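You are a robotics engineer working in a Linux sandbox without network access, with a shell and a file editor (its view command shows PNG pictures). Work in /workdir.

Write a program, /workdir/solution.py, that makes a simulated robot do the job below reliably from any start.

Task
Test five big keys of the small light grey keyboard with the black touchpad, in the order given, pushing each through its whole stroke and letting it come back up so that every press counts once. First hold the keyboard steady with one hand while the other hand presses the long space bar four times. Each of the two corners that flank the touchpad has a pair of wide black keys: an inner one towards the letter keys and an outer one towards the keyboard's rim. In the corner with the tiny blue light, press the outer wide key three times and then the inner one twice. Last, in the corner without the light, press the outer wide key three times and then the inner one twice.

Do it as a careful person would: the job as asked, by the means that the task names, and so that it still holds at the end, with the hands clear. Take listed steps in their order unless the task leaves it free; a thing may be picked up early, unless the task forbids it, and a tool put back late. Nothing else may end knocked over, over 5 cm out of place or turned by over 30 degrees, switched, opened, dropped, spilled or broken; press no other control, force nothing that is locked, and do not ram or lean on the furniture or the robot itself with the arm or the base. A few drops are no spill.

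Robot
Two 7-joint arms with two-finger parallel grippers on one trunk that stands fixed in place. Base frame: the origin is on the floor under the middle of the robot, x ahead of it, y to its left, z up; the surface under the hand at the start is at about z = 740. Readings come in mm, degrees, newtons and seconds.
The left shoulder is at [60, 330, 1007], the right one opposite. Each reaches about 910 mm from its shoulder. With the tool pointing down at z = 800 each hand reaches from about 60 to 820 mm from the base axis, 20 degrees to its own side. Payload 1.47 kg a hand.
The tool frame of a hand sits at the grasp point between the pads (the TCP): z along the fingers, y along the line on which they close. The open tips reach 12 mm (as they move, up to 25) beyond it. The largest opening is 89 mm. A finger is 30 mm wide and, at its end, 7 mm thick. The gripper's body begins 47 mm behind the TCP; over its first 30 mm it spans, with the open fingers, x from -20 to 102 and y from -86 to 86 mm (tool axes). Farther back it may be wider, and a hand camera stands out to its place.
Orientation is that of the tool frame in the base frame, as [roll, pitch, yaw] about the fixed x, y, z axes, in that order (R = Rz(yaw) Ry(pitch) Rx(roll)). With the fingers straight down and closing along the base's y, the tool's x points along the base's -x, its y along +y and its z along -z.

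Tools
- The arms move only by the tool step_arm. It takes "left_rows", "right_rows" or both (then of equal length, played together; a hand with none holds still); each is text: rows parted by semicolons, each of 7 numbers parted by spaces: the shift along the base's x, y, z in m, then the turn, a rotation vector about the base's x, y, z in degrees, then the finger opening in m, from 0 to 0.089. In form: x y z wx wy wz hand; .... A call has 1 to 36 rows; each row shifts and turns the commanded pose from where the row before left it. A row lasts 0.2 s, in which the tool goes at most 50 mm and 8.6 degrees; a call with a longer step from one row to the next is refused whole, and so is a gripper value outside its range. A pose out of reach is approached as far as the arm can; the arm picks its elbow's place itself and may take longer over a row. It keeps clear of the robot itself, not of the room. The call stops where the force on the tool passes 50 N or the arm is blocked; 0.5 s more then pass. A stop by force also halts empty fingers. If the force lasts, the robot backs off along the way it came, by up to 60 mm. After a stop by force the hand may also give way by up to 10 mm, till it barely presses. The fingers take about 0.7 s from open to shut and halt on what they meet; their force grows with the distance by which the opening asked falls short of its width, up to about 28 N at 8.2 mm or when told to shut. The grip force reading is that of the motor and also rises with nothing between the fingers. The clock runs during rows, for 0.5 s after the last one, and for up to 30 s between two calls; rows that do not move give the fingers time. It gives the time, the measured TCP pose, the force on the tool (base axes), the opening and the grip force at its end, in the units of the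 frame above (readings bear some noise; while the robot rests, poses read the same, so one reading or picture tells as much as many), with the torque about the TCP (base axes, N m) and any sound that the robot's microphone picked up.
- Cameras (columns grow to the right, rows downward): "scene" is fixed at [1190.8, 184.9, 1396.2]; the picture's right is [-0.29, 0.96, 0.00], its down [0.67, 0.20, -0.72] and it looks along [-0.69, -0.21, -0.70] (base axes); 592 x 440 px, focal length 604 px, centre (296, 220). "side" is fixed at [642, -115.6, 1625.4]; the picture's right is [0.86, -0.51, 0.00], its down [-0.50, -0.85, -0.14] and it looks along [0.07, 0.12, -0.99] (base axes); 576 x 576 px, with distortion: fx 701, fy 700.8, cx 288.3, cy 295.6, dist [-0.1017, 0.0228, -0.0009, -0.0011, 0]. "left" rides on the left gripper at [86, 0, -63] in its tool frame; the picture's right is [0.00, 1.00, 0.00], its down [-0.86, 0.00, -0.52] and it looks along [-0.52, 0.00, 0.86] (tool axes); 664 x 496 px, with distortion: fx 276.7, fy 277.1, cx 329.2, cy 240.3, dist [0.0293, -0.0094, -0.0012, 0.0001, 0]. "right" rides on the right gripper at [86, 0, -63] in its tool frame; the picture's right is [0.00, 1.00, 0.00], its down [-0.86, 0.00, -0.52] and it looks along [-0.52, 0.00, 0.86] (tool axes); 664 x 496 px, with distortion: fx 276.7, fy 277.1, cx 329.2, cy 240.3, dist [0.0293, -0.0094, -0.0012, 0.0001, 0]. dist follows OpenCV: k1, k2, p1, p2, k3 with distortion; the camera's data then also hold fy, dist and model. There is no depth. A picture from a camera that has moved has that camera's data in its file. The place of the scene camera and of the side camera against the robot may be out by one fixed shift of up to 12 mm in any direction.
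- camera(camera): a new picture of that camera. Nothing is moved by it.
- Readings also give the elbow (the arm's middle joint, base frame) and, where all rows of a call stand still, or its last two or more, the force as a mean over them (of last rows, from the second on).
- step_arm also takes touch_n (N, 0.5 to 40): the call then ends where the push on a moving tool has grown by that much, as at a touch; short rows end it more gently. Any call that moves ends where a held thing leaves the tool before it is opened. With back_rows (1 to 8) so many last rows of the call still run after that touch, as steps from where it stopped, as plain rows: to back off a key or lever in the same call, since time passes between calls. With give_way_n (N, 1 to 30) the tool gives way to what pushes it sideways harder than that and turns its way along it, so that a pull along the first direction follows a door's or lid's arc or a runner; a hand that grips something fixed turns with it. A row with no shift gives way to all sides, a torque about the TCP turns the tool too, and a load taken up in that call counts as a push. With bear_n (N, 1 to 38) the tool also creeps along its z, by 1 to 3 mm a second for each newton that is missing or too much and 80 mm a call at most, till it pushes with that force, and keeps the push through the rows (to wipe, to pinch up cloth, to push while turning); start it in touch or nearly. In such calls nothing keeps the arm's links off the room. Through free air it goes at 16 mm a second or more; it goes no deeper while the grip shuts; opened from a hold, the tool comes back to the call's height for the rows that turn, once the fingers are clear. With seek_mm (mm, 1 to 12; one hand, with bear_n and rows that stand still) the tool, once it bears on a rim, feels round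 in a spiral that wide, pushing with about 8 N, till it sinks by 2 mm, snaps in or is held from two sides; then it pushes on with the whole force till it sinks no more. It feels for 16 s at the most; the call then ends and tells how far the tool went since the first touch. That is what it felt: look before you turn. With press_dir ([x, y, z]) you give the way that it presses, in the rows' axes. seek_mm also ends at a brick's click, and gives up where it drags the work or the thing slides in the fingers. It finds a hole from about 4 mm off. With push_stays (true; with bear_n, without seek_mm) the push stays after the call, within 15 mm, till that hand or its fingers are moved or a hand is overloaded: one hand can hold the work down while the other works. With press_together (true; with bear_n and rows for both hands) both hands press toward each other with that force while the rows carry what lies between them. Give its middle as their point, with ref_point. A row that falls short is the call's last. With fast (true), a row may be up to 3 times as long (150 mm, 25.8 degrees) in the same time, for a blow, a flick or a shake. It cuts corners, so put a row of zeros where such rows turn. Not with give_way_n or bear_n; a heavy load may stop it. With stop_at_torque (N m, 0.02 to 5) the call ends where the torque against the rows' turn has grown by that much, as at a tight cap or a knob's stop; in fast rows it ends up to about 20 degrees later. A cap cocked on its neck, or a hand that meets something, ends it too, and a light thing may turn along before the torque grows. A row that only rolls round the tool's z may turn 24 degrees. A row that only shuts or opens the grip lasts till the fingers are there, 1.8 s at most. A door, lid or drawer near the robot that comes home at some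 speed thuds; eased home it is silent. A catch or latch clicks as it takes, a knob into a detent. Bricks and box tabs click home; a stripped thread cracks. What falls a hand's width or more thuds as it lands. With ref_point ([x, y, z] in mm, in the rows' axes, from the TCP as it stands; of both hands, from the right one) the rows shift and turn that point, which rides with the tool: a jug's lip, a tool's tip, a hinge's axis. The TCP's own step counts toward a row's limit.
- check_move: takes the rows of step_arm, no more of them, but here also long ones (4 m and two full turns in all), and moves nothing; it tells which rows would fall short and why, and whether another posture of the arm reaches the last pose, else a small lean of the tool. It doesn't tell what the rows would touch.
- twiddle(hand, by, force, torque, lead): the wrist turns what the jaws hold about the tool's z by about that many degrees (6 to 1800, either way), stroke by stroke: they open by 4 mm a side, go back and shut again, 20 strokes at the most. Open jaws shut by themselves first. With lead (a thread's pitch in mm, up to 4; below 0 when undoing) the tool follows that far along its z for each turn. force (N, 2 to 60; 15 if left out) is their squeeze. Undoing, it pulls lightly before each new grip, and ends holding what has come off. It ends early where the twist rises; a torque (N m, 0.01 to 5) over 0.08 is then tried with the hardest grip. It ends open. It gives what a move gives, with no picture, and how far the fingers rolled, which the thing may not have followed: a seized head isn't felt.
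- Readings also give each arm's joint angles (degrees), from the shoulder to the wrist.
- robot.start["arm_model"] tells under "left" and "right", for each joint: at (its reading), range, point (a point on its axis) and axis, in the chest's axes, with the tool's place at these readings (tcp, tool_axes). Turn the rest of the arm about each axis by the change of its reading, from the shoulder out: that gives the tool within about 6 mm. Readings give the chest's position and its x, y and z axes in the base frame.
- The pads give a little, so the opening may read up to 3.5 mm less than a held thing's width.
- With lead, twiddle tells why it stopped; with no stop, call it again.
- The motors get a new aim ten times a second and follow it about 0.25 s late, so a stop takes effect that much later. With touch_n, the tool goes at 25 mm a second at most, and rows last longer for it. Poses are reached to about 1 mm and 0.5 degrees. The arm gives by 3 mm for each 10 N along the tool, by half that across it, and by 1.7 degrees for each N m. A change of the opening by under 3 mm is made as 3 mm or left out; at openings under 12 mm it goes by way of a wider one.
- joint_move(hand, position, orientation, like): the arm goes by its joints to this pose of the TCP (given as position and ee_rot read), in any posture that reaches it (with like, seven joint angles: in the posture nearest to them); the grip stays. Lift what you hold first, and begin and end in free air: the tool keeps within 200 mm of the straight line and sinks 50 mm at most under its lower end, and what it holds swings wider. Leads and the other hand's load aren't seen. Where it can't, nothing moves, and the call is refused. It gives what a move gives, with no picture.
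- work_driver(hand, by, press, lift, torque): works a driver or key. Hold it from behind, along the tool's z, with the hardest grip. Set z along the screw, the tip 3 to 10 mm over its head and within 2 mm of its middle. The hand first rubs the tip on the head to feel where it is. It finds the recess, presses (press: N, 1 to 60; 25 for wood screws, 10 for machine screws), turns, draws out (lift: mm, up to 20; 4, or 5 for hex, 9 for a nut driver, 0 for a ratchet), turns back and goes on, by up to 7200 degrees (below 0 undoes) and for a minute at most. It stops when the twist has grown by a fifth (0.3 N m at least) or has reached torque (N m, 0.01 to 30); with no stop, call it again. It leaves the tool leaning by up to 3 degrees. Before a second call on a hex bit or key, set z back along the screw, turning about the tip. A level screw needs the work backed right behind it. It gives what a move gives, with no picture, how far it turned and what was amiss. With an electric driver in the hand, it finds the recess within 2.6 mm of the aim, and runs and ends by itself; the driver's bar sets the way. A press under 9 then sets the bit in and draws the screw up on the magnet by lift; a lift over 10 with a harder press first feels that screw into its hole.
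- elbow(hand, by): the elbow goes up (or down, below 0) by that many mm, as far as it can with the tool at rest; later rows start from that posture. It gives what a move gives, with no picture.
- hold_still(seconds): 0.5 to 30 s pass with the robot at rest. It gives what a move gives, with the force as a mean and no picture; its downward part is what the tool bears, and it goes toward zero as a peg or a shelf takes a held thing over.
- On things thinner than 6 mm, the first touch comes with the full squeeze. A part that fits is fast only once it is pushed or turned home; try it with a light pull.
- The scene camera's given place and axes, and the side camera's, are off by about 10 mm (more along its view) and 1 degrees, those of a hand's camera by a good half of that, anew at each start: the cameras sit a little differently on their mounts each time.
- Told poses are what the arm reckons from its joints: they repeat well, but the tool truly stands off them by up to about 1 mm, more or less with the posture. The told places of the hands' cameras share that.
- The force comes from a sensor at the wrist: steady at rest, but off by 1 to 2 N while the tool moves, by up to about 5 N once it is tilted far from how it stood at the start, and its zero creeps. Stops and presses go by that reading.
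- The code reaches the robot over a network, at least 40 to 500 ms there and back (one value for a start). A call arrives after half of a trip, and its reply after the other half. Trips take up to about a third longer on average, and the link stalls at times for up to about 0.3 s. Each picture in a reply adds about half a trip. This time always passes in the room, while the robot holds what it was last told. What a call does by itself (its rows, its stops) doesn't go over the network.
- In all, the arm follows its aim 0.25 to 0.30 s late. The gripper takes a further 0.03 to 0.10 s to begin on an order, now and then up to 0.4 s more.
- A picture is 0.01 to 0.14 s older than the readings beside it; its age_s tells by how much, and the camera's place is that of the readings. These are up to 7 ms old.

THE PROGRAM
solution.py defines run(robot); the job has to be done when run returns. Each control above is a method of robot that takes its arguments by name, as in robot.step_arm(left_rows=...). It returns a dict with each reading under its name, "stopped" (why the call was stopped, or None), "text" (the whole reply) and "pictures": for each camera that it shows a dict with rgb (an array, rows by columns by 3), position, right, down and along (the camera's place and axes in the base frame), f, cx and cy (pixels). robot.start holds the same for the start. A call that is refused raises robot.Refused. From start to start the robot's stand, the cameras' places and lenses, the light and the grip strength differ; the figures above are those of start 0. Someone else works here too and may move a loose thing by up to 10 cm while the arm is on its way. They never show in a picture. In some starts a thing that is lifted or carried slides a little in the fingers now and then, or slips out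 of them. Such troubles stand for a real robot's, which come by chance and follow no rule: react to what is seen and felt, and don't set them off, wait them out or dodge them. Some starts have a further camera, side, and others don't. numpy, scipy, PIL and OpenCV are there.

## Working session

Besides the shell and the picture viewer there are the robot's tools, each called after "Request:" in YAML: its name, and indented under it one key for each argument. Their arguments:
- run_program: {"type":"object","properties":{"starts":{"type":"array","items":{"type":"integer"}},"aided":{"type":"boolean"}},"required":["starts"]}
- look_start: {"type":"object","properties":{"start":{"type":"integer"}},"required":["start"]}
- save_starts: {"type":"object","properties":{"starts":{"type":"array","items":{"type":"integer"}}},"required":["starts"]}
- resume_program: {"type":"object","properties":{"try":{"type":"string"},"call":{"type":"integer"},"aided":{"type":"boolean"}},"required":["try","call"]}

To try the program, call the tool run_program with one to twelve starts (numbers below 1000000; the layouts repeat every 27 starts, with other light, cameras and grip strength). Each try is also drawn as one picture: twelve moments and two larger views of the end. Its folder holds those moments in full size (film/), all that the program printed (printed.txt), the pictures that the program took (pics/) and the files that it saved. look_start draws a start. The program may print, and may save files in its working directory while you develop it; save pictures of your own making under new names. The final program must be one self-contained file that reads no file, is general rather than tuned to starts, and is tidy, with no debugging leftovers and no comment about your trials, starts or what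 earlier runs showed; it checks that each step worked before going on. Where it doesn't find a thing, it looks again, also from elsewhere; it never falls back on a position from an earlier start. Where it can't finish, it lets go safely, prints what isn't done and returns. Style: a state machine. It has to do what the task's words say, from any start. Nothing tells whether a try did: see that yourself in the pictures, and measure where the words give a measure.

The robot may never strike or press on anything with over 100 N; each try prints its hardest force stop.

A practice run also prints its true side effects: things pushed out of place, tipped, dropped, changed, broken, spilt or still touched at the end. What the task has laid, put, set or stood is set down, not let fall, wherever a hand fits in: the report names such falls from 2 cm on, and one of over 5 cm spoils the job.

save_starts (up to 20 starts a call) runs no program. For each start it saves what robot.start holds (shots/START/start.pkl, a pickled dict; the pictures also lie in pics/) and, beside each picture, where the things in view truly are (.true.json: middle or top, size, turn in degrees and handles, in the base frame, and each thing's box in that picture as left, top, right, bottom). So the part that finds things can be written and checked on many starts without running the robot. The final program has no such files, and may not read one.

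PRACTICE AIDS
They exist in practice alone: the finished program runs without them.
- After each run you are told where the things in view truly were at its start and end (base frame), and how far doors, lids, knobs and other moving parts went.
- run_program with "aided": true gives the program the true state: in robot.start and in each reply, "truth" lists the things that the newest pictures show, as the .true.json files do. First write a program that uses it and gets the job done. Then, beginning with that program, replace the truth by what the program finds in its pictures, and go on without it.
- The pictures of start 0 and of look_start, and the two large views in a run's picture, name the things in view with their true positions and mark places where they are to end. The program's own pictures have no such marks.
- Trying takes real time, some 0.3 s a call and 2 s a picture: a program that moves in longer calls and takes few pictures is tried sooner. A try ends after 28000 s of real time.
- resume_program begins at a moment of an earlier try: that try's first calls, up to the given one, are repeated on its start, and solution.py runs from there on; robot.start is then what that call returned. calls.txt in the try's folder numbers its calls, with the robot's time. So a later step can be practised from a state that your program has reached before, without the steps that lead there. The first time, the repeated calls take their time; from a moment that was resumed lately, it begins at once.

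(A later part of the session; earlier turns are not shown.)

```bash
cd /workdir; sed -n 421,1000p solution.py
```

```text
        state = self.prepare
        while state is not None:
            try:
                state = state()
            except Trouble as trouble:
                print(f"{state.__name__}: {trouble}")
                self.troubles += 1
                state = self.recover if self.troubles < MAX_TROUBLES else self.finish

    # ---- states

    def prepare(self):
        """Shuts the fingers and brings both arms into their working posture."""
        self.link.act("step_arm", left_rows=row(), right_rows=row())
        for hand in self.hands:
            if self.link.reading[f"{hand.name}_grip_width"] > 2.0:
                raise Trouble(f"the {hand.name} fingers did not shut")
            hand.park()
        return self.find

    def find(self):
        """Finds the keyboard roughly."""
        for view in self.overviews():
            score, pose = view.search(WORKSPACE, NO_CORRECTION, reach=350, swing=180)
            if score > 0.3:
                self.pose = pose
                return self.calibrate
        raise Trouble("no camera shows the keyboard")

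    def calibrate(self):
        """Surveys the keyboard with each hand camera."""
        for hand in self.hands:
            hand.park()
        for hand in self.hands:
            self.survey(hand)
            hand.park()
        return self.choose

    def choose(self):
        """Takes up the next key and gives the hands their parts."""
        self.test = next((test for test in self.tests if test.counted < test.presses), None)
        if self.test is None:
            return self.finish
        if self.test.held:
            self.presser = max(self.hands, key=lambda hand: self.squareness(hand.heading_to(self.pose[:3])))
            return self.hold
        key_place = on_keyboard(self.pose, *self.key_middle())
        self.presser = min(self.hands, key=lambda hand: hand.reach_to(key_place))
        self.other(self.presser).park()
        return self.aim

    def hold(self):
        """Pins the keyboard down by the bare patch on the free hand's side."""
        hand = self.other(self.presser)
        side = max((-1, 1), key=lambda s: hand.side * on_keyboard(self.pose, *BARE_PATCH[s])[1])
        heading = hand.heading_to(on_keyboard(self.pose, *BARE_PATCH[side]))
        heading += np.clip(wrap(self.pose[3] + 90 * (1 + side) - heading), -27, 27)
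        place = self.approach(hand, heading, BARE_PATCH[side], CASE_TOP, standoff=5.0)
        down = hand.stroke_direction(place)
        hand.play([row(0.7 * down)] * 18, touch_n=3.0)
        if abs(hand.fingertip()[2] - place[2]) > 3.0:
            raise Trouble("the case is not at the height at which it was seen")
        hand.play([row()] * 6, bear_n=HOLD_FORCE, press_dir=down.tolist(), push_stays=True)
        self.check_hold()
        return self.aim

    def aim(self):
        """Brings the fingertip just above the key, shifted so that its edge misses the neighbours."""
        hand = self.presser
        u, v = self.key_middle()
        heading = hand.heading_to(on_keyboard(self.pose, u, v))
        overhang = TIP_HALF_WIDTH * np.sqrt(1.0 - self.squareness(heading) ** 2)
        self.target = self.approach(hand, heading, (u, v + 0.35 * overhang * self.test.free_way), KEY_BOTTOM, STANDOFF)
        return self.press

    def press(self):
        """One press. The stroke is a single brisk row, since a key that creeps past its click can bounce."""
        hand, test = self.presser, self.test
        if test.held:
            self.check_hold()
        down, rest, before = hand.stroke_direction(self.target), hand.fingertip()[2], test.counted
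        depth = rest - self.target[2] + hand.overtravel(self.target)
        self.stroke(depth * down)
        for _ in range(2):
            if hand.push() < BOTTOM_FORCE:
                self.stroke(3.0 * down)
                depth += 3.0
        force, bottom = hand.push(), hand.fingertip()[2]
        if force < BOTTOM_FORCE or test.counted == before:
            raise Trouble(f"the {test.name} did not go down as it should")

        self.stroke(-(depth + bottom + STANDOFF - rest) * down)
        if hand.push() > FREE_FORCE or hand.fingertip()[2] < bottom + KEY_TRAVEL + 0.3:
            raise Trouble(f"the finger did not come off the {test.name}")
        print(f"{test.name}: press {test.counted} of {test.presses}, {force:.1f} N at the bottom")
        hand.height_error += bottom - self.target[2]
        self.target[2] = bottom
        return self.press if test.counted < test.presses else self.leave_key

    def leave_key(self):
        """Lifts the pressing hand, and then the holding one."""
        self.presser.rise()
        if self.test.held:
            self.presser.park()
            self.other(self.presser).park()
        return self.choose

    def recover(self):
        """Takes both hands away to look and calibrate anew; presses done stay done."""
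        for hand in self.hands:
            hand.rise()
        return self.prepare if any(test.counted < test.presses for test in self.tests) else self.finish

    def finish(self):
        """Leaves the hands clear and tells how far the job got."""
        for withdraw in (Hand.rise, Hand.park):
            for hand in self.hands:
                try:
                    withdraw(hand)
                except Trouble as trouble:
                    print(f"finish: {trouble}")
        amiss = [f"{test.name} clicked {test.counted} times instead of {test.presses}"
                 for test in self.tests if test.counted != test.presses]
        print("Not done as asked: " + "; ".join(amiss) if amiss else "All five keys are tested.")
        return None

    # ---- parts of states

    def other(self, hand):
        return self.hands[1 - self.hands.index(hand)]

    def key_middle(self):
        return self.test.keys[self.lit_side if self.test.lit else -self.lit_side][:2]

    def squareness(self, heading):
        """1 for a heading across the rows of keys, 0 for one along them."""
        return abs(np.sin(np.radians(heading - self.pose[3])))

    def overviews(self):
        """Pictures of the table: from the fixed cameras, then from the hands at several places."""
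        for camera in self.cameras:
            yield self.link.view(camera)
        for hand in self.hands:
            for y, heading in ((130.0, -20.0), (250.0, 10.0)):
                hand.move(np.array([640.0, y * hand.side, TABLE_Z + 170]), heading * hand.side, 45.0)
                yield self.link.view(hand.name)
            hand.park()

    def survey(self, hand):
        """Measures a hand's camera mount and fingertip, the keyboard's pose and the lit corner."""
        pose, mount, views = self.pose, NO_CORRECTION, []
        heading = hand.heading_to(pose[:3])
        for viewpoint in SURVEY_VIEWS:
            views.append(hand.look_at(pose[:3], heading, *viewpoint))
            seen = views[-1].locate(pose, mount)
            if len(views) > 1 and np.linalg.norm(seen[:2] - pose[:2]) > 20.0:
                raise Trouble("the keyboard was moved")
            pose, mount = fit_mount(views, seen, mount)
        for view in views:
            view.match_keys(pose, mount)
        pose, mount = fit_mount(views, pose, mount)
        if any(len(view.keys) < 20 or np.median(np.abs(view.misses(pose, mount))) > 1.2 for view in views):
            raise Trouble("the views of the keyboard do not agree")

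        blueness = {side: np.median([view.blueness(pose, mount, side) for view in views]) for side in (-1, 1)}
        if abs(blueness[1] - blueness[-1]) < 0.05:
            raise Trouble("the blue light does not show")
        position, axes = hand.pose()
        ahead, left = nose_offset(views, mount, position + axes @ NOSE, heading)
        hand.tip = FINGERTIP + axes.T @ turn("z", heading) @ [ahead, left, 0.0]
        hand.mount, hand.table_z, hand.height_error = mount, pose[2], 0.0
        self.pose, self.lit_side = pose, max(blueness, key=blueness.get)

    def approach(self, hand, heading, spot, height, standoff):
        """Looks at the keyboard, then closely at a spot on it, and stops short of that. Returns its place.

        A last picture from there, or a second approach to the same place, shows that nothing has moved.
        """
        self.pose[2], earlier = hand.table_z, np.inf
        for _ in range(4):
            self.pose = hand.look_at(self.pose[:3], heading, *WHOLE_VIEW).locate(self.pose, hand.mount)
            place = on_keyboard(self.pose, *spot, height)
            down = hand.stroke_direction(place)
            if not hand.can_reach(place + hand.overtravel(place) * down, heading):
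                raise Trouble(f"the {hand.name} hand cannot reach far enough")
            close = hand.look_at(place, heading, *CLOSE_VIEW)
            seen = close.pinpoint(self.pose, hand.mount, np.array(spot))
            if seen is None:
                continue
            place = on_keyboard(self.pose, *seen, height + hand.height_error)
            hand.move(place - 10.0 * down, heading, step=20.0)
            hand.move(place - standoff * down, heading, step=4.0)
            hand.tare()
            unchanged = close.likeness(self.link.view(hand.name), self.pose, hand.mount) > 0.6
            if unchanged or np.linalg.norm(place - earlier) < 2.0:
                return place
            earlier = place
            hand.rise()
        raise Trouble("the keyboard does not stay where it was seen")

    def stroke(self, shift):
        """Moves the pressing finger by one row and counts the clicks."""
        self.presser.play([row(shift)])
        self.test.counted += self.link.clicks()
        if self.link.reading["stopped"]:
            raise Trouble(f"the finger was stopped on the {self.test.name}")

    def check_hold(self):
        if self.other(self.presser).push() < HOLD_FORCE / 2:
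            raise Trouble("the keyboard is not held")


def run(robot):
    KeyboardTest(robot).run()
```

Request:
run_program:
  starts: [216,219,222,243,206,207,208,209,210,211,212,213]

```text
start 216: the program ran to its end; ended at 154 s after 131 calls; force stops 0; side effects: none; picture: runs/025_start216/film.png
truly, at the start (base frame, mm): mini keyboard middle [804.0, -47.0, 746.0], turned -124.0 degrees; space key middle [772.0, -26.0, 754.0], slid to -0.0 (shut 0.0, open 1.0); play key middle [859.0, -24.0, 754.0], slid to -0.0 (shut 0.0, open 1.0); stop key middle [845.0, -18.0, 754.0], slid to -0.0 (shut 0.0, open 1.0); copy key middle [803.0, -107.0, 754.0], slid to -0.0 (shut 0.0, open 1.0); mute key middle [792.0, -96.0, 754.0], slid to -0.0 (shut 0.0, open 1.0); memory stick middle [615.0, -382.0, 775.0], turned -90.0 degrees; usb hub middle [615.0, -410.0, 749.0], turned -90.0 degrees; del key middle [757.0, -49.0, 754.0], slid to -0.0 (shut 0.0, open 1.0); enter key middle [745.0, -66.0, 754.0], slid to -0.0 (shut 0.0, open 1.0); fn key middle [788.0, -3.0, 754.0], slid to -0.0 (shut 0.0, open 1.0); alt key middle [796.0, 9.0, 754.0], slid to -0.0 (shut 0.0, open 1.0); dot key middle [765.0, -55.0, 754.0], slid to -0.0 (shut 0.0, open 1.0); back arrow key middle [759.0, -64.0, 754.0], slid to -0.0 (shut 0.0, open 1.0); comma key middle [771.0, -45.0, 754.0], slid to -0.0 (shut 0.0, open 1.0); forward arrow key middle [752.0, -73.0, 754.0], slid to -0.0 (shut 0.0, open 1.0)
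truly, at the end (base frame, mm): mini keyboard middle [805.0, -47.0, 746.0], turned -124.0 degrees; space key middle [773.0, -25.0, 754.0], slid to -0.0 (shut 0.0, open 1.0); play key middle [860.0, -24.0, 754.0], slid to -0.0 (shut 0.0, open 1.0); stop key middle [846.0, -18.0, 754.0], slid to -0.0 (shut 0.0, open 1.0); copy key middle [803.0, -107.0, 754.0], slid to -0.0 (shut 0.0, open 1.0); mute key middle [793.0, -96.0, 754.0], slid to -0.0 (shut 0.0, open 1.0); memory stick middle [615.0, -382.0, 775.0], turned -90.0 degrees; usb hub middle [615.0, -410.0, 749.0], turned -90.0 degrees; reversing camera lead middle [733.0, -127.0, 744.0]; touch screen middle [791.0, -333.0, 765.0], turned -94.0 degrees; up arrow key middle [747.0, -82.0, 754.0], slid to -0.0 (shut 0.0, open 1.0); slash key middle [755.0, -87.0, 754.0], slid to -0.0 (shut 0.0, open 1.0); close bracket key middle [762.0, -93.0, 754.0], slid to -0.0 (shut 0.0, open 1.0); equals key middle [770.0, -98.0, 754.0], slid to -0.0 (shut 0.0, open 1.0); forward arrow key middle [753.0, -73.0, 754.0], slid to -0.0 (shut 0.0, open 1.0); enter key middle [745.0, -66.0, 754.0], slid to -0.0 (shut 0.0, open 1.0)
truly, parts that move: space key slides from 0 (shut) to 1 (open) mm: -0 at the start, -0 to 1 on the way, -0 at the end; play key slides from 0 (shut) to 1 (open) mm: -0 at the start, -0 to 1 on the way, -0 at the end; stop key slides from 0 (shut) to 1 (open) mm: -0 at the start, -0 to 1 on the way, -0 at the end; copy key slides from 0 (shut) to 1 (open) mm: -0 at the start, -0 to 1 on the way, -0 at the end; mute key slides from 0 (shut) to 1 (open) mm: -0 at the start, -0 to 1 on the way, -0 at the end; del key slides from 0 (shut) to 1 (open) mm: -0 at the start, -0 to -0 on the way, -0 at the end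; enter key slides from 0 (shut) to 1 (open) mm: -0 at the start, -0 to -0 on the way, -0 at the end; fn key slides from 0 (shut) to 1 (open) mm: -0 at the start, -0 to -0 on the way, -0 at the end
space bar: press 1 of 4, 7.8 N at the bottom
space bar: press 2 of 4, 8.2 N at the bottom
space bar: press 3 of 4, 8.0 N at the bottom
space bar: press 4 of 4, 8.0 N at the bottom
outer key of the lit corner: press 1 of 3, 7.6 N at the bottom
outer key of the lit corner: press 2 of 3, 6.9 N at the bottom
outer key of the lit corner: press 3 of 3, 7.4 N at the bottom
inner key of the lit corner: press 1 of 2, 7.5 N at the bottom
inner key of the lit corner: press 2 of 2, 7.0 N at the bottom
outer key of the unlit corner: press 1 of 3, 9.3 N at the bottom
outer key of the unlit corner: press 2 of 3, 8.6 N at the bottom
outer key of the unlit corner: press 3 of 3, 8.9 N at the bottom
inner key of the unlit corner: press 1 of 2, 7.4 N at the bottom
inner key of the unlit corner: press 2 of 2, 8.7 N at the bottom
All five keys are tested.

start 219: the program ran to its end; ended at 174 s after 126 calls; force stops 0; side effects: none; picture: runs/025_start219/film.png
truly, at the start (base frame, mm): mini keyboard middle [804.0, -47.0, 746.0], turned -124.0 degrees; space key middle [772.0, -26.0, 754.0], slid to -0.0 (shut 0.0, open 1.0); play key middle [859.0, -24.0, 754.0], slid to -0.0 (shut 0.0, open 1.0); stop key middle [845.0, -18.0, 754.0], slid to -0.0 (shut 0.0, open 1.0); copy key middle [803.0, -107.0, 754.0], slid to -0.0 (shut 0.0, open 1.0); mute key middle [792.0, -96.0, 754.0], slid to -0.0 (shut 0.0, open 1.0); memory stick middle [615.0, -382.0, 775.0], turned -90.0 degrees; usb hub middle [615.0, -410.0, 749.0], turned -90.0 degrees; reversing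 camera lead middle [733.0, -127.0, 744.0]; touch screen middle [791.0, -333.0, 765.0], turned -94.0 degrees; up arrow key middle [746.0, -82.0, 754.0], slid to -0.0 (shut 0.0, open 1.0); slash key middle [754.0, -88.0, 754.0], slid to -0.0 (shut 0.0, open 1.0); close bracket key middle [762.0, -93.0, 754.0], slid to -0.0 (shut 0.0, open 1.0); equals key middle [770.0, -98.0, 754.0], slid to -0.0 (shut 0.0, open 1.0); enter key middle [745.0, -66.0, 754.0], slid to -0.0 (shut 0.0, open 1.0); forward arrow key middle [752.0, -73.0, 754.0], slid to -0.0 (shut 0.0, open 1.0)
truly, at the end (base frame, mm): mini keyboard middle [804.0, -47.0, 746.0], turned -124.0 degrees; space key middle [772.0, -26.0, 754.0], slid to -0.0 (shut 0.0, open 1.0); play key middle [859.0, -24.0, 754.0], slid to -0.0 (shut 0.0, open 1.0); stop key middle [844.0, -18.0, 754.0], slid to -0.0 (shut 0.0, open 1.0); copy key middle [802.0, -107.0, 754.0], slid to -0.0 (shut 0.0, open 1.0); mute key middle [792.0, -96.0, 754.0], slid to -0.0 (shut 0.0, open 1.0); memory stick middle [615.0, -382.0, 775.0], turned -90.0 degrees; usb hub middle [615.0, -410.0, 749.0], turned -90.0 degrees; reversing camera lead middle [733.0, -127.0, 744.0]; touch screen middle [791.0, -333.0, 765.0], turned -94.0 degrees; up arrow key middle [746.0, -82.0, 754.0], slid to -0.0 (shut 0.0, open 1.0); slash key middle [753.0, -88.0, 754.0], slid to -0.0 (shut 0.0, open 1.0); close bracket key middle [761.0, -93.0, 754.0], slid to -0.0 (shut 0.0, open 1.0); equals key middle [769.0, -98.0, 754.0], slid to -0.0 (shut 0.0, open 1.0); forward arrow key middle [752.0, -73.0, 754.0], slid to -0.0 (shut 0.0, open 1.0); enter key middle [744.0, -66.0, 754.0], slid to -0.0 (shut 0.0, open 1.0)
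truly, parts that move: space key slides from 0 (shut) to 1 (open) mm: -0 at the start, -0 to 1 on the way, -0 at the end; play key slides from 0 (shut) to 1 (open) mm: -0 at the start, -0 to 1 on the way, -0 at the end; stop key slides from 0 (shut) to 1 (open) mm: -0 at the start, -0 to 1 on the way, -0 at the end; copy key slides from 0 (shut) to 1 (open) mm: -0 at the start, -0 to 1 on the way, -0 at the end; mute key slides from 0 (shut) to 1 (open) mm: -0 at the start, -0 to 1 on the way, -0 at the end; up arrow key slides from 0 (shut) to 1 (open) mm: -0 at the start, -0 to -0 on the way, -0 at the end; slash key slides from 0 (shut) to 1 (open) mm: -0 at the start, -0 to -0 on the way, -0 at the end; close bracket key slides from 0 (shut) to 1 (open) mm: -0 at the start, -0 to -0 on the way, -0 at the end
space bar: press 1 of 4, 8.1 N at the bottom
space bar: press 2 of 4, 8.4 N at the bottom
space bar: press 3 of 4, 8.0 N at the bottom
space bar: press 4 of 4, 8.6 N at the bottom
outer key of the lit corner: press 1 of 3, 8.1 N at the bottom
outer key of the lit corner: press 2 of 3, 7.8 N at the bottom
outer key of the lit corner: press 3 of 3, 7.4 N at the bottom
inner key of the lit corner: press 1 of 2, 7.3 N at the bottom
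inner key of the lit corner: press 2 of 2, 6.6 N at the bottom
outer key of the unlit corner: press 1 of 3, 9.7 N at the bottom
outer key of the unlit corner: press 2 of 3, 7.9 N at the bottom
outer key of the unlit corner: press 3 of 3, 8.2 N at the bottom
inner key of the unlit corner: press 1 of 2, 9.0 N at the bottom
inner key of the unlit corner: press 2 of 2, 7.6 N at the bottom
All five keys are tested.

start 222: the program ran to its end; ended at 197 s after 131 calls; force stops 0; side effects: none; picture: runs/025_start222/film.png
truly, at the start (base frame, mm): mini keyboard middle [804.0, -47.0, 746.0], turned -124.0 degrees; space key middle [772.0, -26.0, 754.0], slid to -0.0 (shut 0.0, open 1.0); play key middle [859.0, -24.0, 754.0], slid to -0.0 (shut 0.0, open 1.0); stop key middle [845.0, -18.0, 754.0], slid to -0.0 (shut 0.0, open 1.0); copy key middle [803.0, -107.0, 754.0], slid to -0.0 (shut 0.0, open 1.0); mute key middle [792.0, -96.0, 754.0], slid to -0.0 (shut 0.0, open 1.0); memory stick middle [615.0, -382.0, 775.0], turned -90.0 degrees; del key middle [757.0, -49.0, 754.0], slid to -0.0 (shut 0.0, open 1.0); enter key middle [745.0, -66.0, 754.0], slid to -0.0 (shut 0.0, open 1.0); fn key middle [788.0, -3.0, 754.0], slid to -0.0 (shut 0.0, open 1.0); alt key middle [796.0, 9.0, 754.0], slid to -0.0 (shut 0.0, open 1.0); back arrow key middle [759.0, -64.0, 754.0], slid to -0.0 (shut 0.0, open 1.0); dot key middle [765.0, -55.0, 754.0], slid to -0.0 (shut 0.0, open 1.0); forward arrow key middle [752.0, -73.0, 754.0], slid to -0.0 (shut 0.0, open 1.0); comma key middle [771.0, -45.0, 754.0], slid to -0.0 (shut 0.0, open 1.0); up arrow key middle [746.0, -82.0, 754.0], slid to -0.0 (shut 0.0, open 1.0)
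truly, at the end (base frame, mm): mini keyboard middle [804.0, -47.0, 746.0], turned -124.0 degrees; space key middle [772.0, -26.0, 754.0], slid to -0.0 (shut 0.0, open 1.0); play key middle [859.0, -24.0, 754.0], slid to -0.0 (shut 0.0, open 1.0); stop key middle [845.0, -18.0, 754.0], slid to -0.0 (shut 0.0, open 1.0); copy key middle [803.0, -107.0, 754.0], slid to -0.0 (shut 0.0, open 1.0); mute key middle [792.0, -96.0, 754.0], slid to -0.0 (shut 0.0, open 1.0); memory stick middle [615.0, -382.0, 775.0], turned -90.0 degrees; usb hub middle [615.0, -410.0, 749.0], turned -90.0 degrees; reversing camera lead middle [733.0, -127.0, 744.0]; touch screen middle [791.0, -333.0, 765.0], turned -94.0 degrees; up arrow key middle [746.0, -82.0, 754.0], slid to -0.0 (shut 0.0, open 1.0); slash key middle [754.0, -88.0, 754.0], slid to -0.0 (shut 0.0, open 1.0); close bracket key middle [762.0, -93.0, 754.0], slid to -0.0 (shut 0.0, open 1.0); equals key middle [770.0, -99.0, 754.0], slid to -0.0 (shut 0.0, open 1.0); forward arrow key middle [752.0, -73.0, 754.0], slid to -0.0 (shut 0.0, open 1.0); enter key middle [745.0, -66.0, 754.0], slid to -0.0 (shut 0.0, open 1.0)
truly, parts that move: space key slides from 0 (shut) to 1 (open) mm: -0 at the start, -0 to 1 on the way, -0 at the end; play key slides from 0 (shut) to 1 (open) mm: -0 at the start, -0 to 1 on the way, -0 at the end; stop key slides from 0 (shut) to 1 (open) mm: -0 at the start, -0 to 1 on the way, -0 at the end; copy key slides from 0 (shut) to 1 (open) mm: -0 at the start, -0 to 1 on the way, -0 at the end; mute key slides from 0 (shut) to 1 (open) mm: -0 at the start, -0 to 1 on the way, -0 at the end; del key slides from 0 (shut) to 1 (open) mm: -0 at the start, -0 to -0 on the way, -0 at the end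; enter key slides from 0 (shut) to 1 (open) mm: -0 at the start, -0 to -0 on the way, -0 at the end; fn key slides from 0 (shut) to 1 (open) mm: -0 at the start, -0 to -0 on the way, -0 at the end
space bar: press 1 of 4, 7.9 N at the bottom
space bar: press 2 of 4, 8.9 N at the bottom
space bar: press 3 of 4, 9.1 N at the bottom
space bar: press 4 of 4, 7.5 N at the bottom
outer key of the lit corner: press 1 of 3, 6.8 N at the bottom
outer key of the lit corner: press 2 of 3, 7.4 N at the bottom
outer key of the lit corner: press 3 of 3, 7.9 N at the bottom
inner key of the lit corner: press 1 of 2, 8.0 N at the bottom
inner key of the lit corner: press 2 of 2, 7.0 N at the bottom
outer key of the unlit corner: press 1 of 3, 9.1 N at the bottom
outer key of the unlit corner: press 2 of 3, 9.2 N at the bottom
outer key of the unlit corner: press 3 of 3, 8.9 N at the bottom
inner key of the unlit corner: press 1 of 2, 7.8 N at the bottom
inner key of the unlit corner: press 2 of 2, 7.6 N at the bottom
All five keys are tested.

start 243: the program ran to its end; ended at 178 s after 126 calls; force stops 0; side effects: none; picture: runs/025_start243/film.png
truly, at the start (base frame, mm): mini keyboard middle [804.0, -47.0, 746.0], turned -124.0 degrees; space key middle [772.0, -26.0, 754.0], slid to -0.0 (shut 0.0, open 1.0); play key middle [859.0, -24.0, 754.0], slid to -0.0 (shut 0.0, open 1.0); stop key middle [845.0, -18.0, 754.0], slid to -0.0 (shut 0.0, open 1.0); copy key middle [803.0, -107.0, 754.0], slid to -0.0 (shut 0.0, open 1.0); mute key middle [792.0, -96.0, 754.0], slid to -0.0 (shut 0.0, open 1.0); memory stick middle [615.0, -382.0, 775.0], turned -90.0 degrees; ctrl key middle [804.0, 21.0, 754.0], slid to -0.0 (shut 0.0, open 1.0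); alt key middle [796.0, 9.0, 754.0], slid to -0.0 (shut 0.0, open 1.0); fn key middle [788.0, -3.0, 754.0], slid to -0.0 (shut 0.0, open 1.0); del key middle [757.0, -49.0, 754.0], slid to -0.0 (shut 0.0, open 1.0); letter x key middle [809.0, 10.0, 754.0], slid to -0.0 (shut 0.0, open 1.0); letter c key middle [803.0, 1.0, 754.0], slid to -0.0 (shut 0.0, open 1.0); letter z key middle [815.0, 20.0, 754.0], slid to -0.0 (shut 0.0, open 1.0); letter v key middle [796.0, -8.0, 754.0], slid to -0.0 (shut 0.0, open 1.0); letter b key middle [790.0, -17.0, 754.0], slid to -0.0 (shut 0.0, open 1.0)
truly, at the end (base frame, mm): mini keyboard middle [805.0, -47.0, 746.0], turned -124.0 degrees; space key middle [773.0, -25.0, 754.0], slid to -0.0 (shut 0.0, open 1.0); play key middle [860.0, -24.0, 754.0], slid to -0.0 (shut 0.0, open 1.0); stop key middle [846.0, -18.0, 754.0], slid to -0.0 (shut 0.0, open 1.0); copy key middle [804.0, -106.0, 754.0], slid to -0.0 (shut 0.0, open 1.0); mute key middle [793.0, -95.0, 754.0], slid to -0.0 (shut 0.0, open 1.0); memory stick middle [615.0, -382.0, 775.0], turned -90.0 degrees; usb hub middle [615.0, -410.0, 749.0], turned -90.0 degrees; reversing camera lead middle [733.0, -127.0, 744.0]; touch screen middle [791.0, -333.0, 765.0], turned -94.0 degrees; up arrow key middle [747.0, -82.0, 754.0], slid to -0.0 (shut 0.0, open 1.0); slash key middle [755.0, -87.0, 754.0], slid to -0.0 (shut 0.0, open 1.0); close bracket key middle [763.0, -93.0, 754.0], slid to -0.0 (shut 0.0, open 1.0); equals key middle [771.0, -98.0, 754.0], slid to -0.0 (shut 0.0, open 1.0); forward arrow key middle [753.0, -73.0, 754.0], slid to -0.0 (shut 0.0, open 1.0); enter key middle [746.0, -66.0, 754.0], slid to -0.0 (shut 0.0, open 1.0)
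truly, parts that move: space key slides from 0 (shut) to 1 (open) mm: -0 at the start, -0 to 1 on the way, -0 at the end; play key slides from 0 (shut) to 1 (open) mm: -0 at the start, -0 to 1 on the way, -0 at the end; stop key slides from 0 (shut) to 1 (open) mm: -0 at the start, -0 to 1 on the way, -0 at the end; copy key slides from 0 (shut) to 1 (open) mm: -0 at the start, -0 to 1 on the way, -0 at the end; mute key slides from 0 (shut) to 1 (open) mm: -0 at the start, -0 to 1 on the way, -0 at the end; ctrl key slides from 0 (shut) to 1 (open) mm: -0 at the start, -0 to -0 on the way, -0 at the end; alt key slides from 0 (shut) to 1 (open) mm: -0 at the start, -0 to -0 on the way, -0 at the end; fn key slides from 0 (shut) to 1 (open) mm: -0 at the start, -0 to -0 on the way, -0 at the end
space bar: press 1 of 4, 8.4 N at the bottom
space bar: press 2 of 4, 8.9 N at the bottom
space bar: press 3 of 4, 8.4 N at the bottom
space bar: press 4 of 4, 9.2 N at the bottom
outer key of the lit corner: press 1 of 3, 7.5 N at the bottom
outer key of the lit corner: press 2 of 3, 6.9 N at the bottom
outer key of the lit corner: press 3 of 3, 7.0 N at the bottom
inner key of the lit corner: press 1 of 2, 7.7 N at the bottom
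inner key of the lit corner: press 2 of 2, 7.0 N at the bottom
outer key of the unlit corner: press 1 of 3, 8.1 N at the bottom
outer key of the unlit corner: press 2 of 3, 8.7 N at the bottom
outer key of the unlit corner: press 3 of 3, 9.0 N at the bottom
inner key of the unlit corner: press 1 of 2, 9.3 N at the bottom
inner key of the unlit corner: press 2 of 2, 7.7 N at the bottom
All five keys are tested.

start 206: the program ran to its end; ended at 183 s after 130 calls; force stops 0; side effects: none; picture: runs/025_start206/film.png
truly, at the start (base frame, mm): mini keyboard middle [754.0, 3.0, 746.0], turned -124.0 degrees; space key middle [722.0, 24.0, 754.0], slid to -0.0 (shut 0.0, open 1.0); play key middle [809.0, 26.0, 754.0], slid to -0.0 (shut 0.0, open 1.0); stop key middle [795.0, 32.0, 754.0], slid to -0.0 (shut 0.0, open 1.0); copy key middle [753.0, -57.0, 754.0], slid to -0.0 (shut 0.0, open 1.0); mute key middle [742.0, -46.0, 754.0], slid to -0.0 (shut 0.0, open 1.0); memory stick middle [565.0, -332.0, 775.0], turned -90.0 degrees; usb hub middle [565.0, -360.0, 749.0], turned -90.0 degrees; reversing camera lead middle [683.0, -77.0, 744.0]; alt key middle [746.0, 59.0, 754.0], slid to -0.0 (shut 0.0, open 1.0); ctrl key middle [754.0, 71.0, 754.0], slid to -0.0 (shut 0.0, open 1.0); fn key middle [738.0, 48.0, 754.0], slid to -0.0 (shut 0.0, open 1.0); del key middle [707.0, 1.0, 754.0], slid to -0.0 (shut 0.0, open 1.0); letter c key middle [753.0, 51.0, 754.0], slid to -0.0 (shut 0.0, open 1.0); letter x key middle [759.0, 60.0, 754.0], slid to -0.0 (shut 0.0, open 1.0); up arrow key middle [696.0, -32.0, 754.0], slid to -0.0 (shut 0.0, open 1.0)
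truly, at the end (base frame, mm): mini keyboard middle [755.0, 3.0, 746.0], turned -124.0 degrees; space key middle [723.0, 24.0, 754.0], slid to -0.0 (shut 0.0, open 1.0); play key middle [810.0, 26.0, 754.0], slid to -0.0 (shut 0.0, open 1.0); stop key middle [796.0, 32.0, 754.0], slid to -0.0 (shut 0.0, open 1.0); copy key middle [754.0, -57.0, 754.0], slid to -0.0 (shut 0.0, open 1.0); mute key middle [743.0, -46.0, 754.0], slid to -0.0 (shut 0.0, open 1.0); memory stick middle [565.0, -332.0, 775.0], turned -90.0 degrees; touch screen middle [741.0, -283.0, 765.0], turned -94.0 degrees; usb hub middle [565.0, -360.0, 749.0], turned -90.0 degrees; reversing camera lead middle [683.0, -77.0, 744.0]; coiled black cable middle [808.0, 153.0, 747.0]; equals key middle [721.0, -48.0, 754.0], slid to -0.0 (shut 0.0, open 1.0); close bracket key middle [713.0, -43.0, 754.0], slid to -0.0 (shut 0.0, open 1.0); ctrl key middle [755.0, 71.0, 754.0], slid to -0.0 (shut 0.0, open 1.0); slash key middle [705.0, -38.0, 754.0], slid to -0.0 (shut 0.0, open 1.0); up arrow key middle [697.0, -32.0, 754.0], slid to -0.0 (shut 0.0, open 1.0)
truly, parts that move: space key slides from 0 (shut) to 1 (open) mm: -0 at the start, -0 to 1 on the way, -0 at the end; play key slides from 0 (shut) to 1 (open) mm: -0 at the start, -0 to 1 on the way, -0 at the end; stop key slides from 0 (shut) to 1 (open) mm: -0 at the start, -0 to 1 on the way, -0 at the end; copy key slides from 0 (shut) to 1 (open) mm: -0 at the start, -0 to 1 on the way, -0 at the end; mute key slides from 0 (shut) to 1 (open) mm: -0 at the start, -0 to 1 on the way, -0 at the end; alt key slides from 0 (shut) to 1 (open) mm: -0 at the start, -0 to -0 on the way, -0 at the end; ctrl key slides from 0 (shut) to 1 (open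) mm: -0 at the start, -0 to -0 on the way, -0 at the end; fn key slides from 0 (shut) to 1 (open) mm: -0 at the start, -0 to -0 on the way, -0 at the end
space bar: press 1 of 4, 7.7 N at the bottom
space bar: press 2 of 4, 8.6 N at the bottom
space bar: press 3 of 4, 7.9 N at the bottom
space bar: press 4 of 4, 9.1 N at the bottom
outer key of the lit corner: press 1 of 3, 8.1 N at the bottom
outer key of the lit corner: press 2 of 3, 8.5 N at the bottom
outer key of the lit corner: press 3 of 3, 8.4 N at the bottom
inner key of the lit corner: press 1 of 2, 8.2 N at the bottom
inner key of the lit corner: press 2 of 2, 7.3 N at the bottom
outer key of the unlit corner: press 1 of 3, 8.8 N at the bottom
outer key of the unlit corner: press 2 of 3, 7.3 N at the bottom
outer key of the unlit corner: press 3 of 3, 8.9 N at the bottom
inner key of the unlit corner: press 1 of 2, 8.2 N at the bottom
inner key of the unlit corner: press 2 of 2, 9.8 N at the bottom
All five keys are tested.

start 207: the program ran to its end; ended at 192 s after 131 calls; force stops 0; side effects: none; picture: runs/025_start207/film.png
truly, at the start (base frame, mm): mini keyboard middle [704.0, -47.0, 746.0], turned -124.0 degrees; space key middle [672.0, -26.0, 754.0], slid to -0.0 (shut 0.0, open 1.0); play key middle [759.0, -24.0, 754.0], slid to -0.0 (shut 0.0, open 1.0); stop key middle [745.0, -18.0, 754.0], slid to -0.0 (shut 0.0, open 1.0); copy key middle [703.0, -107.0, 754.0], slid to -0.0 (shut 0.0, open 1.0); mute key middle [692.0, -96.0, 754.0], slid to -0.0 (shut 0.0, open 1.0); memory stick middle [515.0, -382.0, 775.0], turned -90.0 degrees; reversing camera lead middle [633.0, -127.0, 744.0]; touch screen middle [691.0, -333.0, 765.0], turned -94.0 degrees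; slash key middle [654.0, -88.0, 754.0], slid to -0.0 (shut 0.0, open 1.0); close bracket key middle [662.0, -93.0, 754.0], slid to -0.0 (shut 0.0, open 1.0); up arrow key middle [646.0, -82.0, 754.0], slid to -0.0 (shut 0.0, open 1.0); equals key middle [670.0, -98.0, 754.0], slid to -0.0 (shut 0.0, open 1.0); quote key middle [660.0, -78.0, 754.0], slid to -0.0 (shut 0.0, open 1.0); open bracket key middle [668.0, -84.0, 754.0], slid to -0.0 (shut 0.0, open 1.0); forward arrow key middle [652.0, -73.0, 754.0], slid to -0.0 (shut 0.0, open 1.0)
truly, at the end (base frame, mm): mini keyboard middle [705.0, -47.0, 746.0], turned -124.0 degrees; space key middle [673.0, -25.0, 754.0], slid to -0.0 (shut 0.0, open 1.0); play key middle [760.0, -23.0, 754.0], slid to -0.0 (shut 0.0, open 1.0); stop key middle [746.0, -18.0, 754.0], slid to -0.0 (shut 0.0, open 1.0); copy key middle [704.0, -106.0, 754.0], slid to -0.0 (shut 0.0, open 1.0); mute key middle [693.0, -95.0, 754.0], slid to -0.0 (shut 0.0, open 1.0); touch screen middle [691.0, -333.0, 765.0], turned -94.0 degrees; memory stick middle [515.0, -382.0, 775.0], turned -90.0 degrees; reversing camera lead middle [633.0, -127.0, 744.0]; equals key middle [671.0, -98.0, 754.0], slid to -0.0 (shut 0.0, open 1.0); close bracket key middle [663.0, -93.0, 754.0], slid to -0.0 (shut 0.0, open 1.0); slash key middle [655.0, -87.0, 754.0], slid to -0.0 (shut 0.0, open 1.0); up arrow key middle [647.0, -82.0, 754.0], slid to -0.0 (shut 0.0, open 1.0); minus key middle [677.0, -89.0, 754.0], slid to -0.0 (shut 0.0, open 1.0); open bracket key middle [669.0, -83.0, 754.0], slid to -0.0 (shut 0.0, open 1.0); quote key middle [661.0, -78.0, 754.0], slid to -0.0 (shut 0.0, open 1.0)
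truly, parts that move: space key slides from 0 (shut) to 1 (open) mm: -0 at the start, -0 to 1 on the way, -0 at the end; play key slides from 0 (shut) to 1 (open) mm: -0 at the start, -0 to 1 on the way, -0 at the end; stop key slides from 0 (shut) to 1 (open) mm: -0 at the start, -0 to 1 on the way, -0 at the end; copy key slides from 0 (shut) to 1 (open) mm: -0 at the start, -0 to 1 on the way, -0 at the end; mute key slides from 0 (shut) to 1 (open) mm: -0 at the start, -0 to 1 on the way, -0 at the end; slash key slides from 0 (shut) to 1 (open) mm: -0 at the start, -0 to -0 on the way, -0 at the end; close bracket key slides from 0 (shut) to 1 (open) mm: -0 at the start, -0 to -0 on the way, -0 at the end; up arrow key slides from 0 (shut) to 1 (open) mm: -0 at the start, -0 to -0 on the way, -0 at the end
space bar: press 1 of 4, 8.7 N at the bottom
space bar: press 2 of 4, 8.4 N at the bottom
space bar: press 3 of 4, 10.1 N at the bottom
space bar: press 4 of 4, 9.4 N at the bottom
outer key of the lit corner: press 1 of 3, 9.0 N at the bottom
outer key of the lit corner: press 2 of 3, 8.0 N at the bottom
outer key of the lit corner: press 3 of 3, 9.3 N at the bottom
inner key of the lit corner: press 1 of 2, 7.7 N at the bottom
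inner key of the lit corner: press 2 of 2, 8.9 N at the bottom
outer key of the unlit corner: press 1 of 3, 8.7 N at the bottom
outer key of the unlit corner: press 2 of 3, 8.2 N at the bottom
outer key of the unlit corner: press 3 of 3, 8.4 N at the bottom
inner key of the unlit corner: press 1 of 2, 9.5 N at the bottom
inner key of the unlit corner: press 2 of 2, 9.1 N at the bottom
All five keys are tested.

start 208: the program ran to its end; ended at 186 s after 132 calls; force stops 0; side effects: none; picture: runs/025_start208/film.png
truly, at the start (base frame, mm): mini keyboard middle [754.0, 3.0, 746.0], turned -124.0 degrees; space key middle [722.0, 24.0, 754.0], slid to -0.0 (shut 0.0, open 1.0); play key middle [809.0, 26.0, 754.0], slid to -0.0 (shut 0.0, open 1.0); stop key middle [795.0, 32.0, 754.0], slid to -0.0 (shut 0.0, open 1.0); copy key middle [753.0, -57.0, 754.0], slid to -0.0 (shut 0.0, open 1.0); mute key middle [742.0, -46.0, 754.0], slid to -0.0 (shut 0.0, open 1.0); memory stick middle [565.0, -332.0, 775.0], turned -90.0 degrees; usb hub middle [565.0, -360.0, 749.0], turned -90.0 degrees; enter key middle [695.0, -16.0, 754.0], slid to -0.0 (shut 0.0, open 1.0); del key middle [707.0, 1.0, 754.0], slid to -0.0 (shut 0.0, open 1.0); up arrow key middle [696.0, -32.0, 754.0], slid to -0.0 (shut 0.0, open 1.0); forward arrow key middle [702.0, -23.0, 754.0], slid to -0.0 (shut 0.0, open 1.0); back arrow key middle [709.0, -14.0, 754.0], slid to -0.0 (shut 0.0, open 1.0); dot key middle [715.0, -5.0, 754.0], slid to -0.0 (shut 0.0, open 1.0); fn key middle [738.0, 48.0, 754.0], slid to -0.0 (shut 0.0, open 1.0); comma key middle [721.0, 5.0, 754.0], slid to -0.0 (shut 0.0, open 1.0)
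truly, at the end (base frame, mm): mini keyboard middle [754.0, 3.0, 746.0], turned -124.0 degrees; space key middle [723.0, 24.0, 754.0], slid to -0.0 (shut 0.0, open 1.0); play key middle [809.0, 26.0, 754.0], slid to -0.0 (shut 0.0, open 1.0); stop key middle [795.0, 32.0, 754.0], slid to -0.0 (shut 0.0, open 1.0); copy key middle [753.0, -57.0, 754.0], slid to -0.0 (shut 0.0, open 1.0); mute key middle [743.0, -46.0, 754.0], slid to -0.0 (shut 0.0, open 1.0); memory stick middle [565.0, -332.0, 775.0], turned -90.0 degrees; touch screen middle [741.0, -283.0, 765.0], turned -94.0 degrees; usb hub middle [565.0, -360.0, 749.0], turned -90.0 degrees; reversing camera lead middle [683.0, -77.0, 744.0]; coiled black cable middle [808.0, 153.0, 747.0]; ctrl key middle [754.0, 71.0, 754.0], slid to -0.0 (shut 0.0, open 1.0); equals key middle [720.0, -48.0, 754.0], slid to -0.0 (shut 0.0, open 1.0); close bracket key middle [712.0, -43.0, 754.0], slid to -0.0 (shut 0.0, open 1.0); slash key middle [704.0, -38.0, 754.0], slid to -0.0 (shut 0.0, open 1.0); alt key middle [746.0, 59.0, 754.0], slid to -0.0 (shut 0.0, open 1.0)
truly, parts that move: space key slides from 0 (shut) to 1 (open) mm: -0 at the start, -0 to 1 on the way, -0 at the end; play key slides from 0 (shut) to 1 (open) mm: -0 at the start, -0 to 1 on the way, -0 at the end; stop key slides from 0 (shut) to 1 (open) mm: -0 at the start, -0 to 1 on the way, -0 at the end; copy key slides from 0 (shut) to 1 (open) mm: -0 at the start, -0 to 1 on the way, -0 at the end; mute key slides from 0 (shut) to 1 (open) mm: -0 at the start, -0 to 1 on the way, -0 at the end; enter key slides from 0 (shut) to 1 (open) mm: -0 at the start, -0 to -0 on the way, -0 at the end; del key slides from 0 (shut) to 1 (open) mm: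 -0 at the start, -0 to -0 on the way, -0 at the end; up arrow key slides from 0 (shut) to 1 (open) mm: -0 at the start, -0 to -0 on the way, -0 at the end
space bar: press 1 of 4, 9.1 N at the bottom
space bar: press 2 of 4, 9.4 N at the bottom
space bar: press 3 of 4, 8.8 N at the bottom
space bar: press 4 of 4, 8.7 N at the bottom
outer key of the lit corner: press 1 of 3, 9.1 N at the bottom
outer key of the lit corner: press 2 of 3, 8.6 N at the bottom
outer key of the lit corner: press 3 of 3, 7.7 N at the bottom
inner key of the lit corner: press 1 of 2, 8.2 N at the bottom
inner key of the lit corner: press 2 of 2, 8.2 N at the bottom
outer key of the unlit corner: press 1 of 3, 8.8 N at the bottom
outer key of the unlit corner: press 2 of 3, 8.4 N at the bottom
outer key of the unlit corner: press 3 of 3, 9.1 N at the bottom
inner key of the unlit corner: press 1 of 2, 8.5 N at the bottom
inner key of the unlit corner: press 2 of 2, 7.3 N at the bottom
All five keys are tested.

start 209: the program ran to its end; ended at 175 s after 131 calls; force stops 0; side effects: none; picture: runs/025_start209/film.png
truly, at the start (base frame, mm): mini keyboard middle [704.0, -47.0, 746.0], turned -124.0 degrees; space key middle [672.0, -26.0, 754.0], slid to -0.0 (shut 0.0, open 1.0); play key middle [759.0, -24.0, 754.0], slid to -0.0 (shut 0.0, open 1.0); stop key middle [745.0, -18.0, 754.0], slid to -0.0 (shut 0.0, open 1.0); copy key middle [703.0, -107.0, 754.0], slid to -0.0 (shut 0.0, open 1.0); mute key middle [692.0, -96.0, 754.0], slid to -0.0 (shut 0.0, open 1.0); memory stick middle [515.0, -382.0, 775.0], turned -90.0 degrees; usb hub middle [515.0, -410.0, 749.0], turned -90.0 degrees; touch screen middle [691.0, -333.0, 765.0], turned -94.0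 degrees; ctrl key middle [704.0, 21.0, 754.0], slid to -0.0 (shut 0.0, open 1.0); alt key middle [696.0, 9.0, 754.0], slid to -0.0 (shut 0.0, open 1.0); coiled black cable middle [758.0, 103.0, 747.0]; letter z key middle [715.0, 20.0, 754.0], slid to -0.0 (shut 0.0, open 1.0); fn key middle [688.0, -2.0, 754.0], slid to -0.0 (shut 0.0, open 1.0); letter x key middle [709.0, 10.0, 754.0], slid to -0.0 (shut 0.0, open 1.0); letter c key middle [703.0, 1.0, 754.0], slid to -0.0 (shut 0.0, open 1.0)
truly, at the end (base frame, mm): mini keyboard middle [705.0, -47.0, 746.0], turned -124.0 degrees; space key middle [673.0, -25.0, 754.0], slid to -0.0 (shut 0.0, open 1.0); play key middle [760.0, -24.0, 754.0], slid to -0.0 (shut 0.0, open 1.0); stop key middle [746.0, -18.0, 754.0], slid to -0.0 (shut 0.0, open 1.0); copy key middle [704.0, -106.0, 754.0], slid to -0.0 (shut 0.0, open 1.0); mute key middle [693.0, -96.0, 754.0], slid to -0.0 (shut 0.0, open 1.0); touch screen middle [691.0, -333.0, 765.0], turned -94.0 degrees; memory stick middle [515.0, -382.0, 775.0], turned -90.0 degrees; reversing camera lead middle [633.0, -127.0, 744.0]; equals key middle [671.0, -98.0, 754.0], slid to -0.0 (shut 0.0, open 1.0); close bracket key middle [663.0, -93.0, 754.0], slid to -0.0 (shut 0.0, open 1.0); slash key middle [655.0, -87.0, 754.0], slid to -0.0 (shut 0.0, open 1.0); up arrow key middle [647.0, -82.0, 754.0], slid to -0.0 (shut 0.0, open 1.0); minus key middle [677.0, -89.0, 754.0], slid to -0.0 (shut 0.0, open 1.0); open bracket key middle [669.0, -83.0, 754.0], slid to -0.0 (shut 0.0, open 1.0); quote key middle [661.0, -78.0, 754.0], slid to -0.0 (shut 0.0, open 1.0)
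truly, parts that move: space key slides from 0 (shut) to 1 (open) mm: -0 at the start, -0 to 1 on the way, -0 at the end; play key slides from 0 (shut) to 1 (open) mm: -0 at the start, -0 to 1 on the way, -0 at the end; stop key slides from 0 (shut) to 1 (open) mm: -0 at the start, -0 to 1 on the way, -0 at the end; copy key slides from 0 (shut) to 1 (open) mm: -0 at the start, -0 to 1 on the way, -0 at the end; mute key slides from 0 (shut) to 1 (open) mm: -0 at the start, -0 to 1 on the way, -0 at the end; ctrl key slides from 0 (shut) to 1 (open) mm: -0 at the start, -0 to -0 on the way, -0 at the end; alt key slides from 0 (shut) to 1 (open) mm: -0 at the start, -0 to -0 on the way, -0 at the end; letter z key slides from 0 (shut) to 1 (open) mm: -0 at the start, -0 to -0 on the way, -0 at the end
space bar: press 1 of 4, 8.8 N at the bottom
space bar: press 2 of 4, 9.4 N at the bottom
space bar: press 3 of 4, 10.5 N at the bottom
space bar: press 4 of 4, 8.9 N at the bottom
outer key of the lit corner: press 1 of 3, 8.9 N at the bottom
outer key of the lit corner: press 2 of 3, 8.3 N at the bottom
outer key of the lit corner: press 3 of 3, 8.8 N at the bottom
inner key of the lit corner: press 1 of 2, 8.8 N at the bottom
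inner key of the lit corner: press 2 of 2, 8.3 N at the bottom
outer key of the unlit corner: press 1 of 3, 7.8 N at the bottom
outer key of the unlit corner: press 2 of 3, 8.2 N at the bottom
outer key of the unlit corner: press 3 of 3, 7.9 N at the bottom
inner key of the unlit corner: press 1 of 2, 9.2 N at the bottom
inner key of the unlit corner: press 2 of 2, 9.9 N at the bottom
All five keys are tested.

start 210: the program ran to its end; ended at 176 s after 132 calls; force stops 0; side effects: none; picture: runs/025_start210/film.png
truly, at the start (base frame, mm): mini keyboard middle [754.0, 3.0, 746.0], turned -124.0 degrees; space key middle [722.0, 24.0, 754.0], slid to -0.0 (shut 0.0, open 1.0); play key middle [809.0, 26.0, 754.0], slid to -0.0 (shut 0.0, open 1.0); stop key middle [795.0, 32.0, 754.0], slid to -0.0 (shut 0.0, open 1.0); copy key middle [753.0, -57.0, 754.0], slid to -0.0 (shut 0.0, open 1.0); mute key middle [742.0, -46.0, 754.0], slid to -0.0 (shut 0.0, open 1.0); memory stick middle [565.0, -332.0, 775.0], turned -90.0 degrees; reversing camera lead middle [683.0, -77.0, 744.0]; touch screen middle [741.0, -283.0, 765.0], turned -94.0 degrees; usb hub middle [565.0, -360.0, 749.0], turned -90.0 degrees; up arrow key middle [696.0, -32.0, 754.0], slid to -0.0 (shut 0.0, open 1.0); slash key middle [704.0, -38.0, 754.0], slid to -0.0 (shut 0.0, open 1.0); close bracket key middle [712.0, -43.0, 754.0], slid to -0.0 (shut 0.0, open 1.0); equals key middle [720.0, -48.0, 754.0], slid to -0.0 (shut 0.0, open 1.0); forward arrow key middle [702.0, -23.0, 754.0], slid to -0.0 (shut 0.0, open 1.0); quote key middle [710.0, -28.0, 754.0], slid to -0.0 (shut 0.0, open 1.0)
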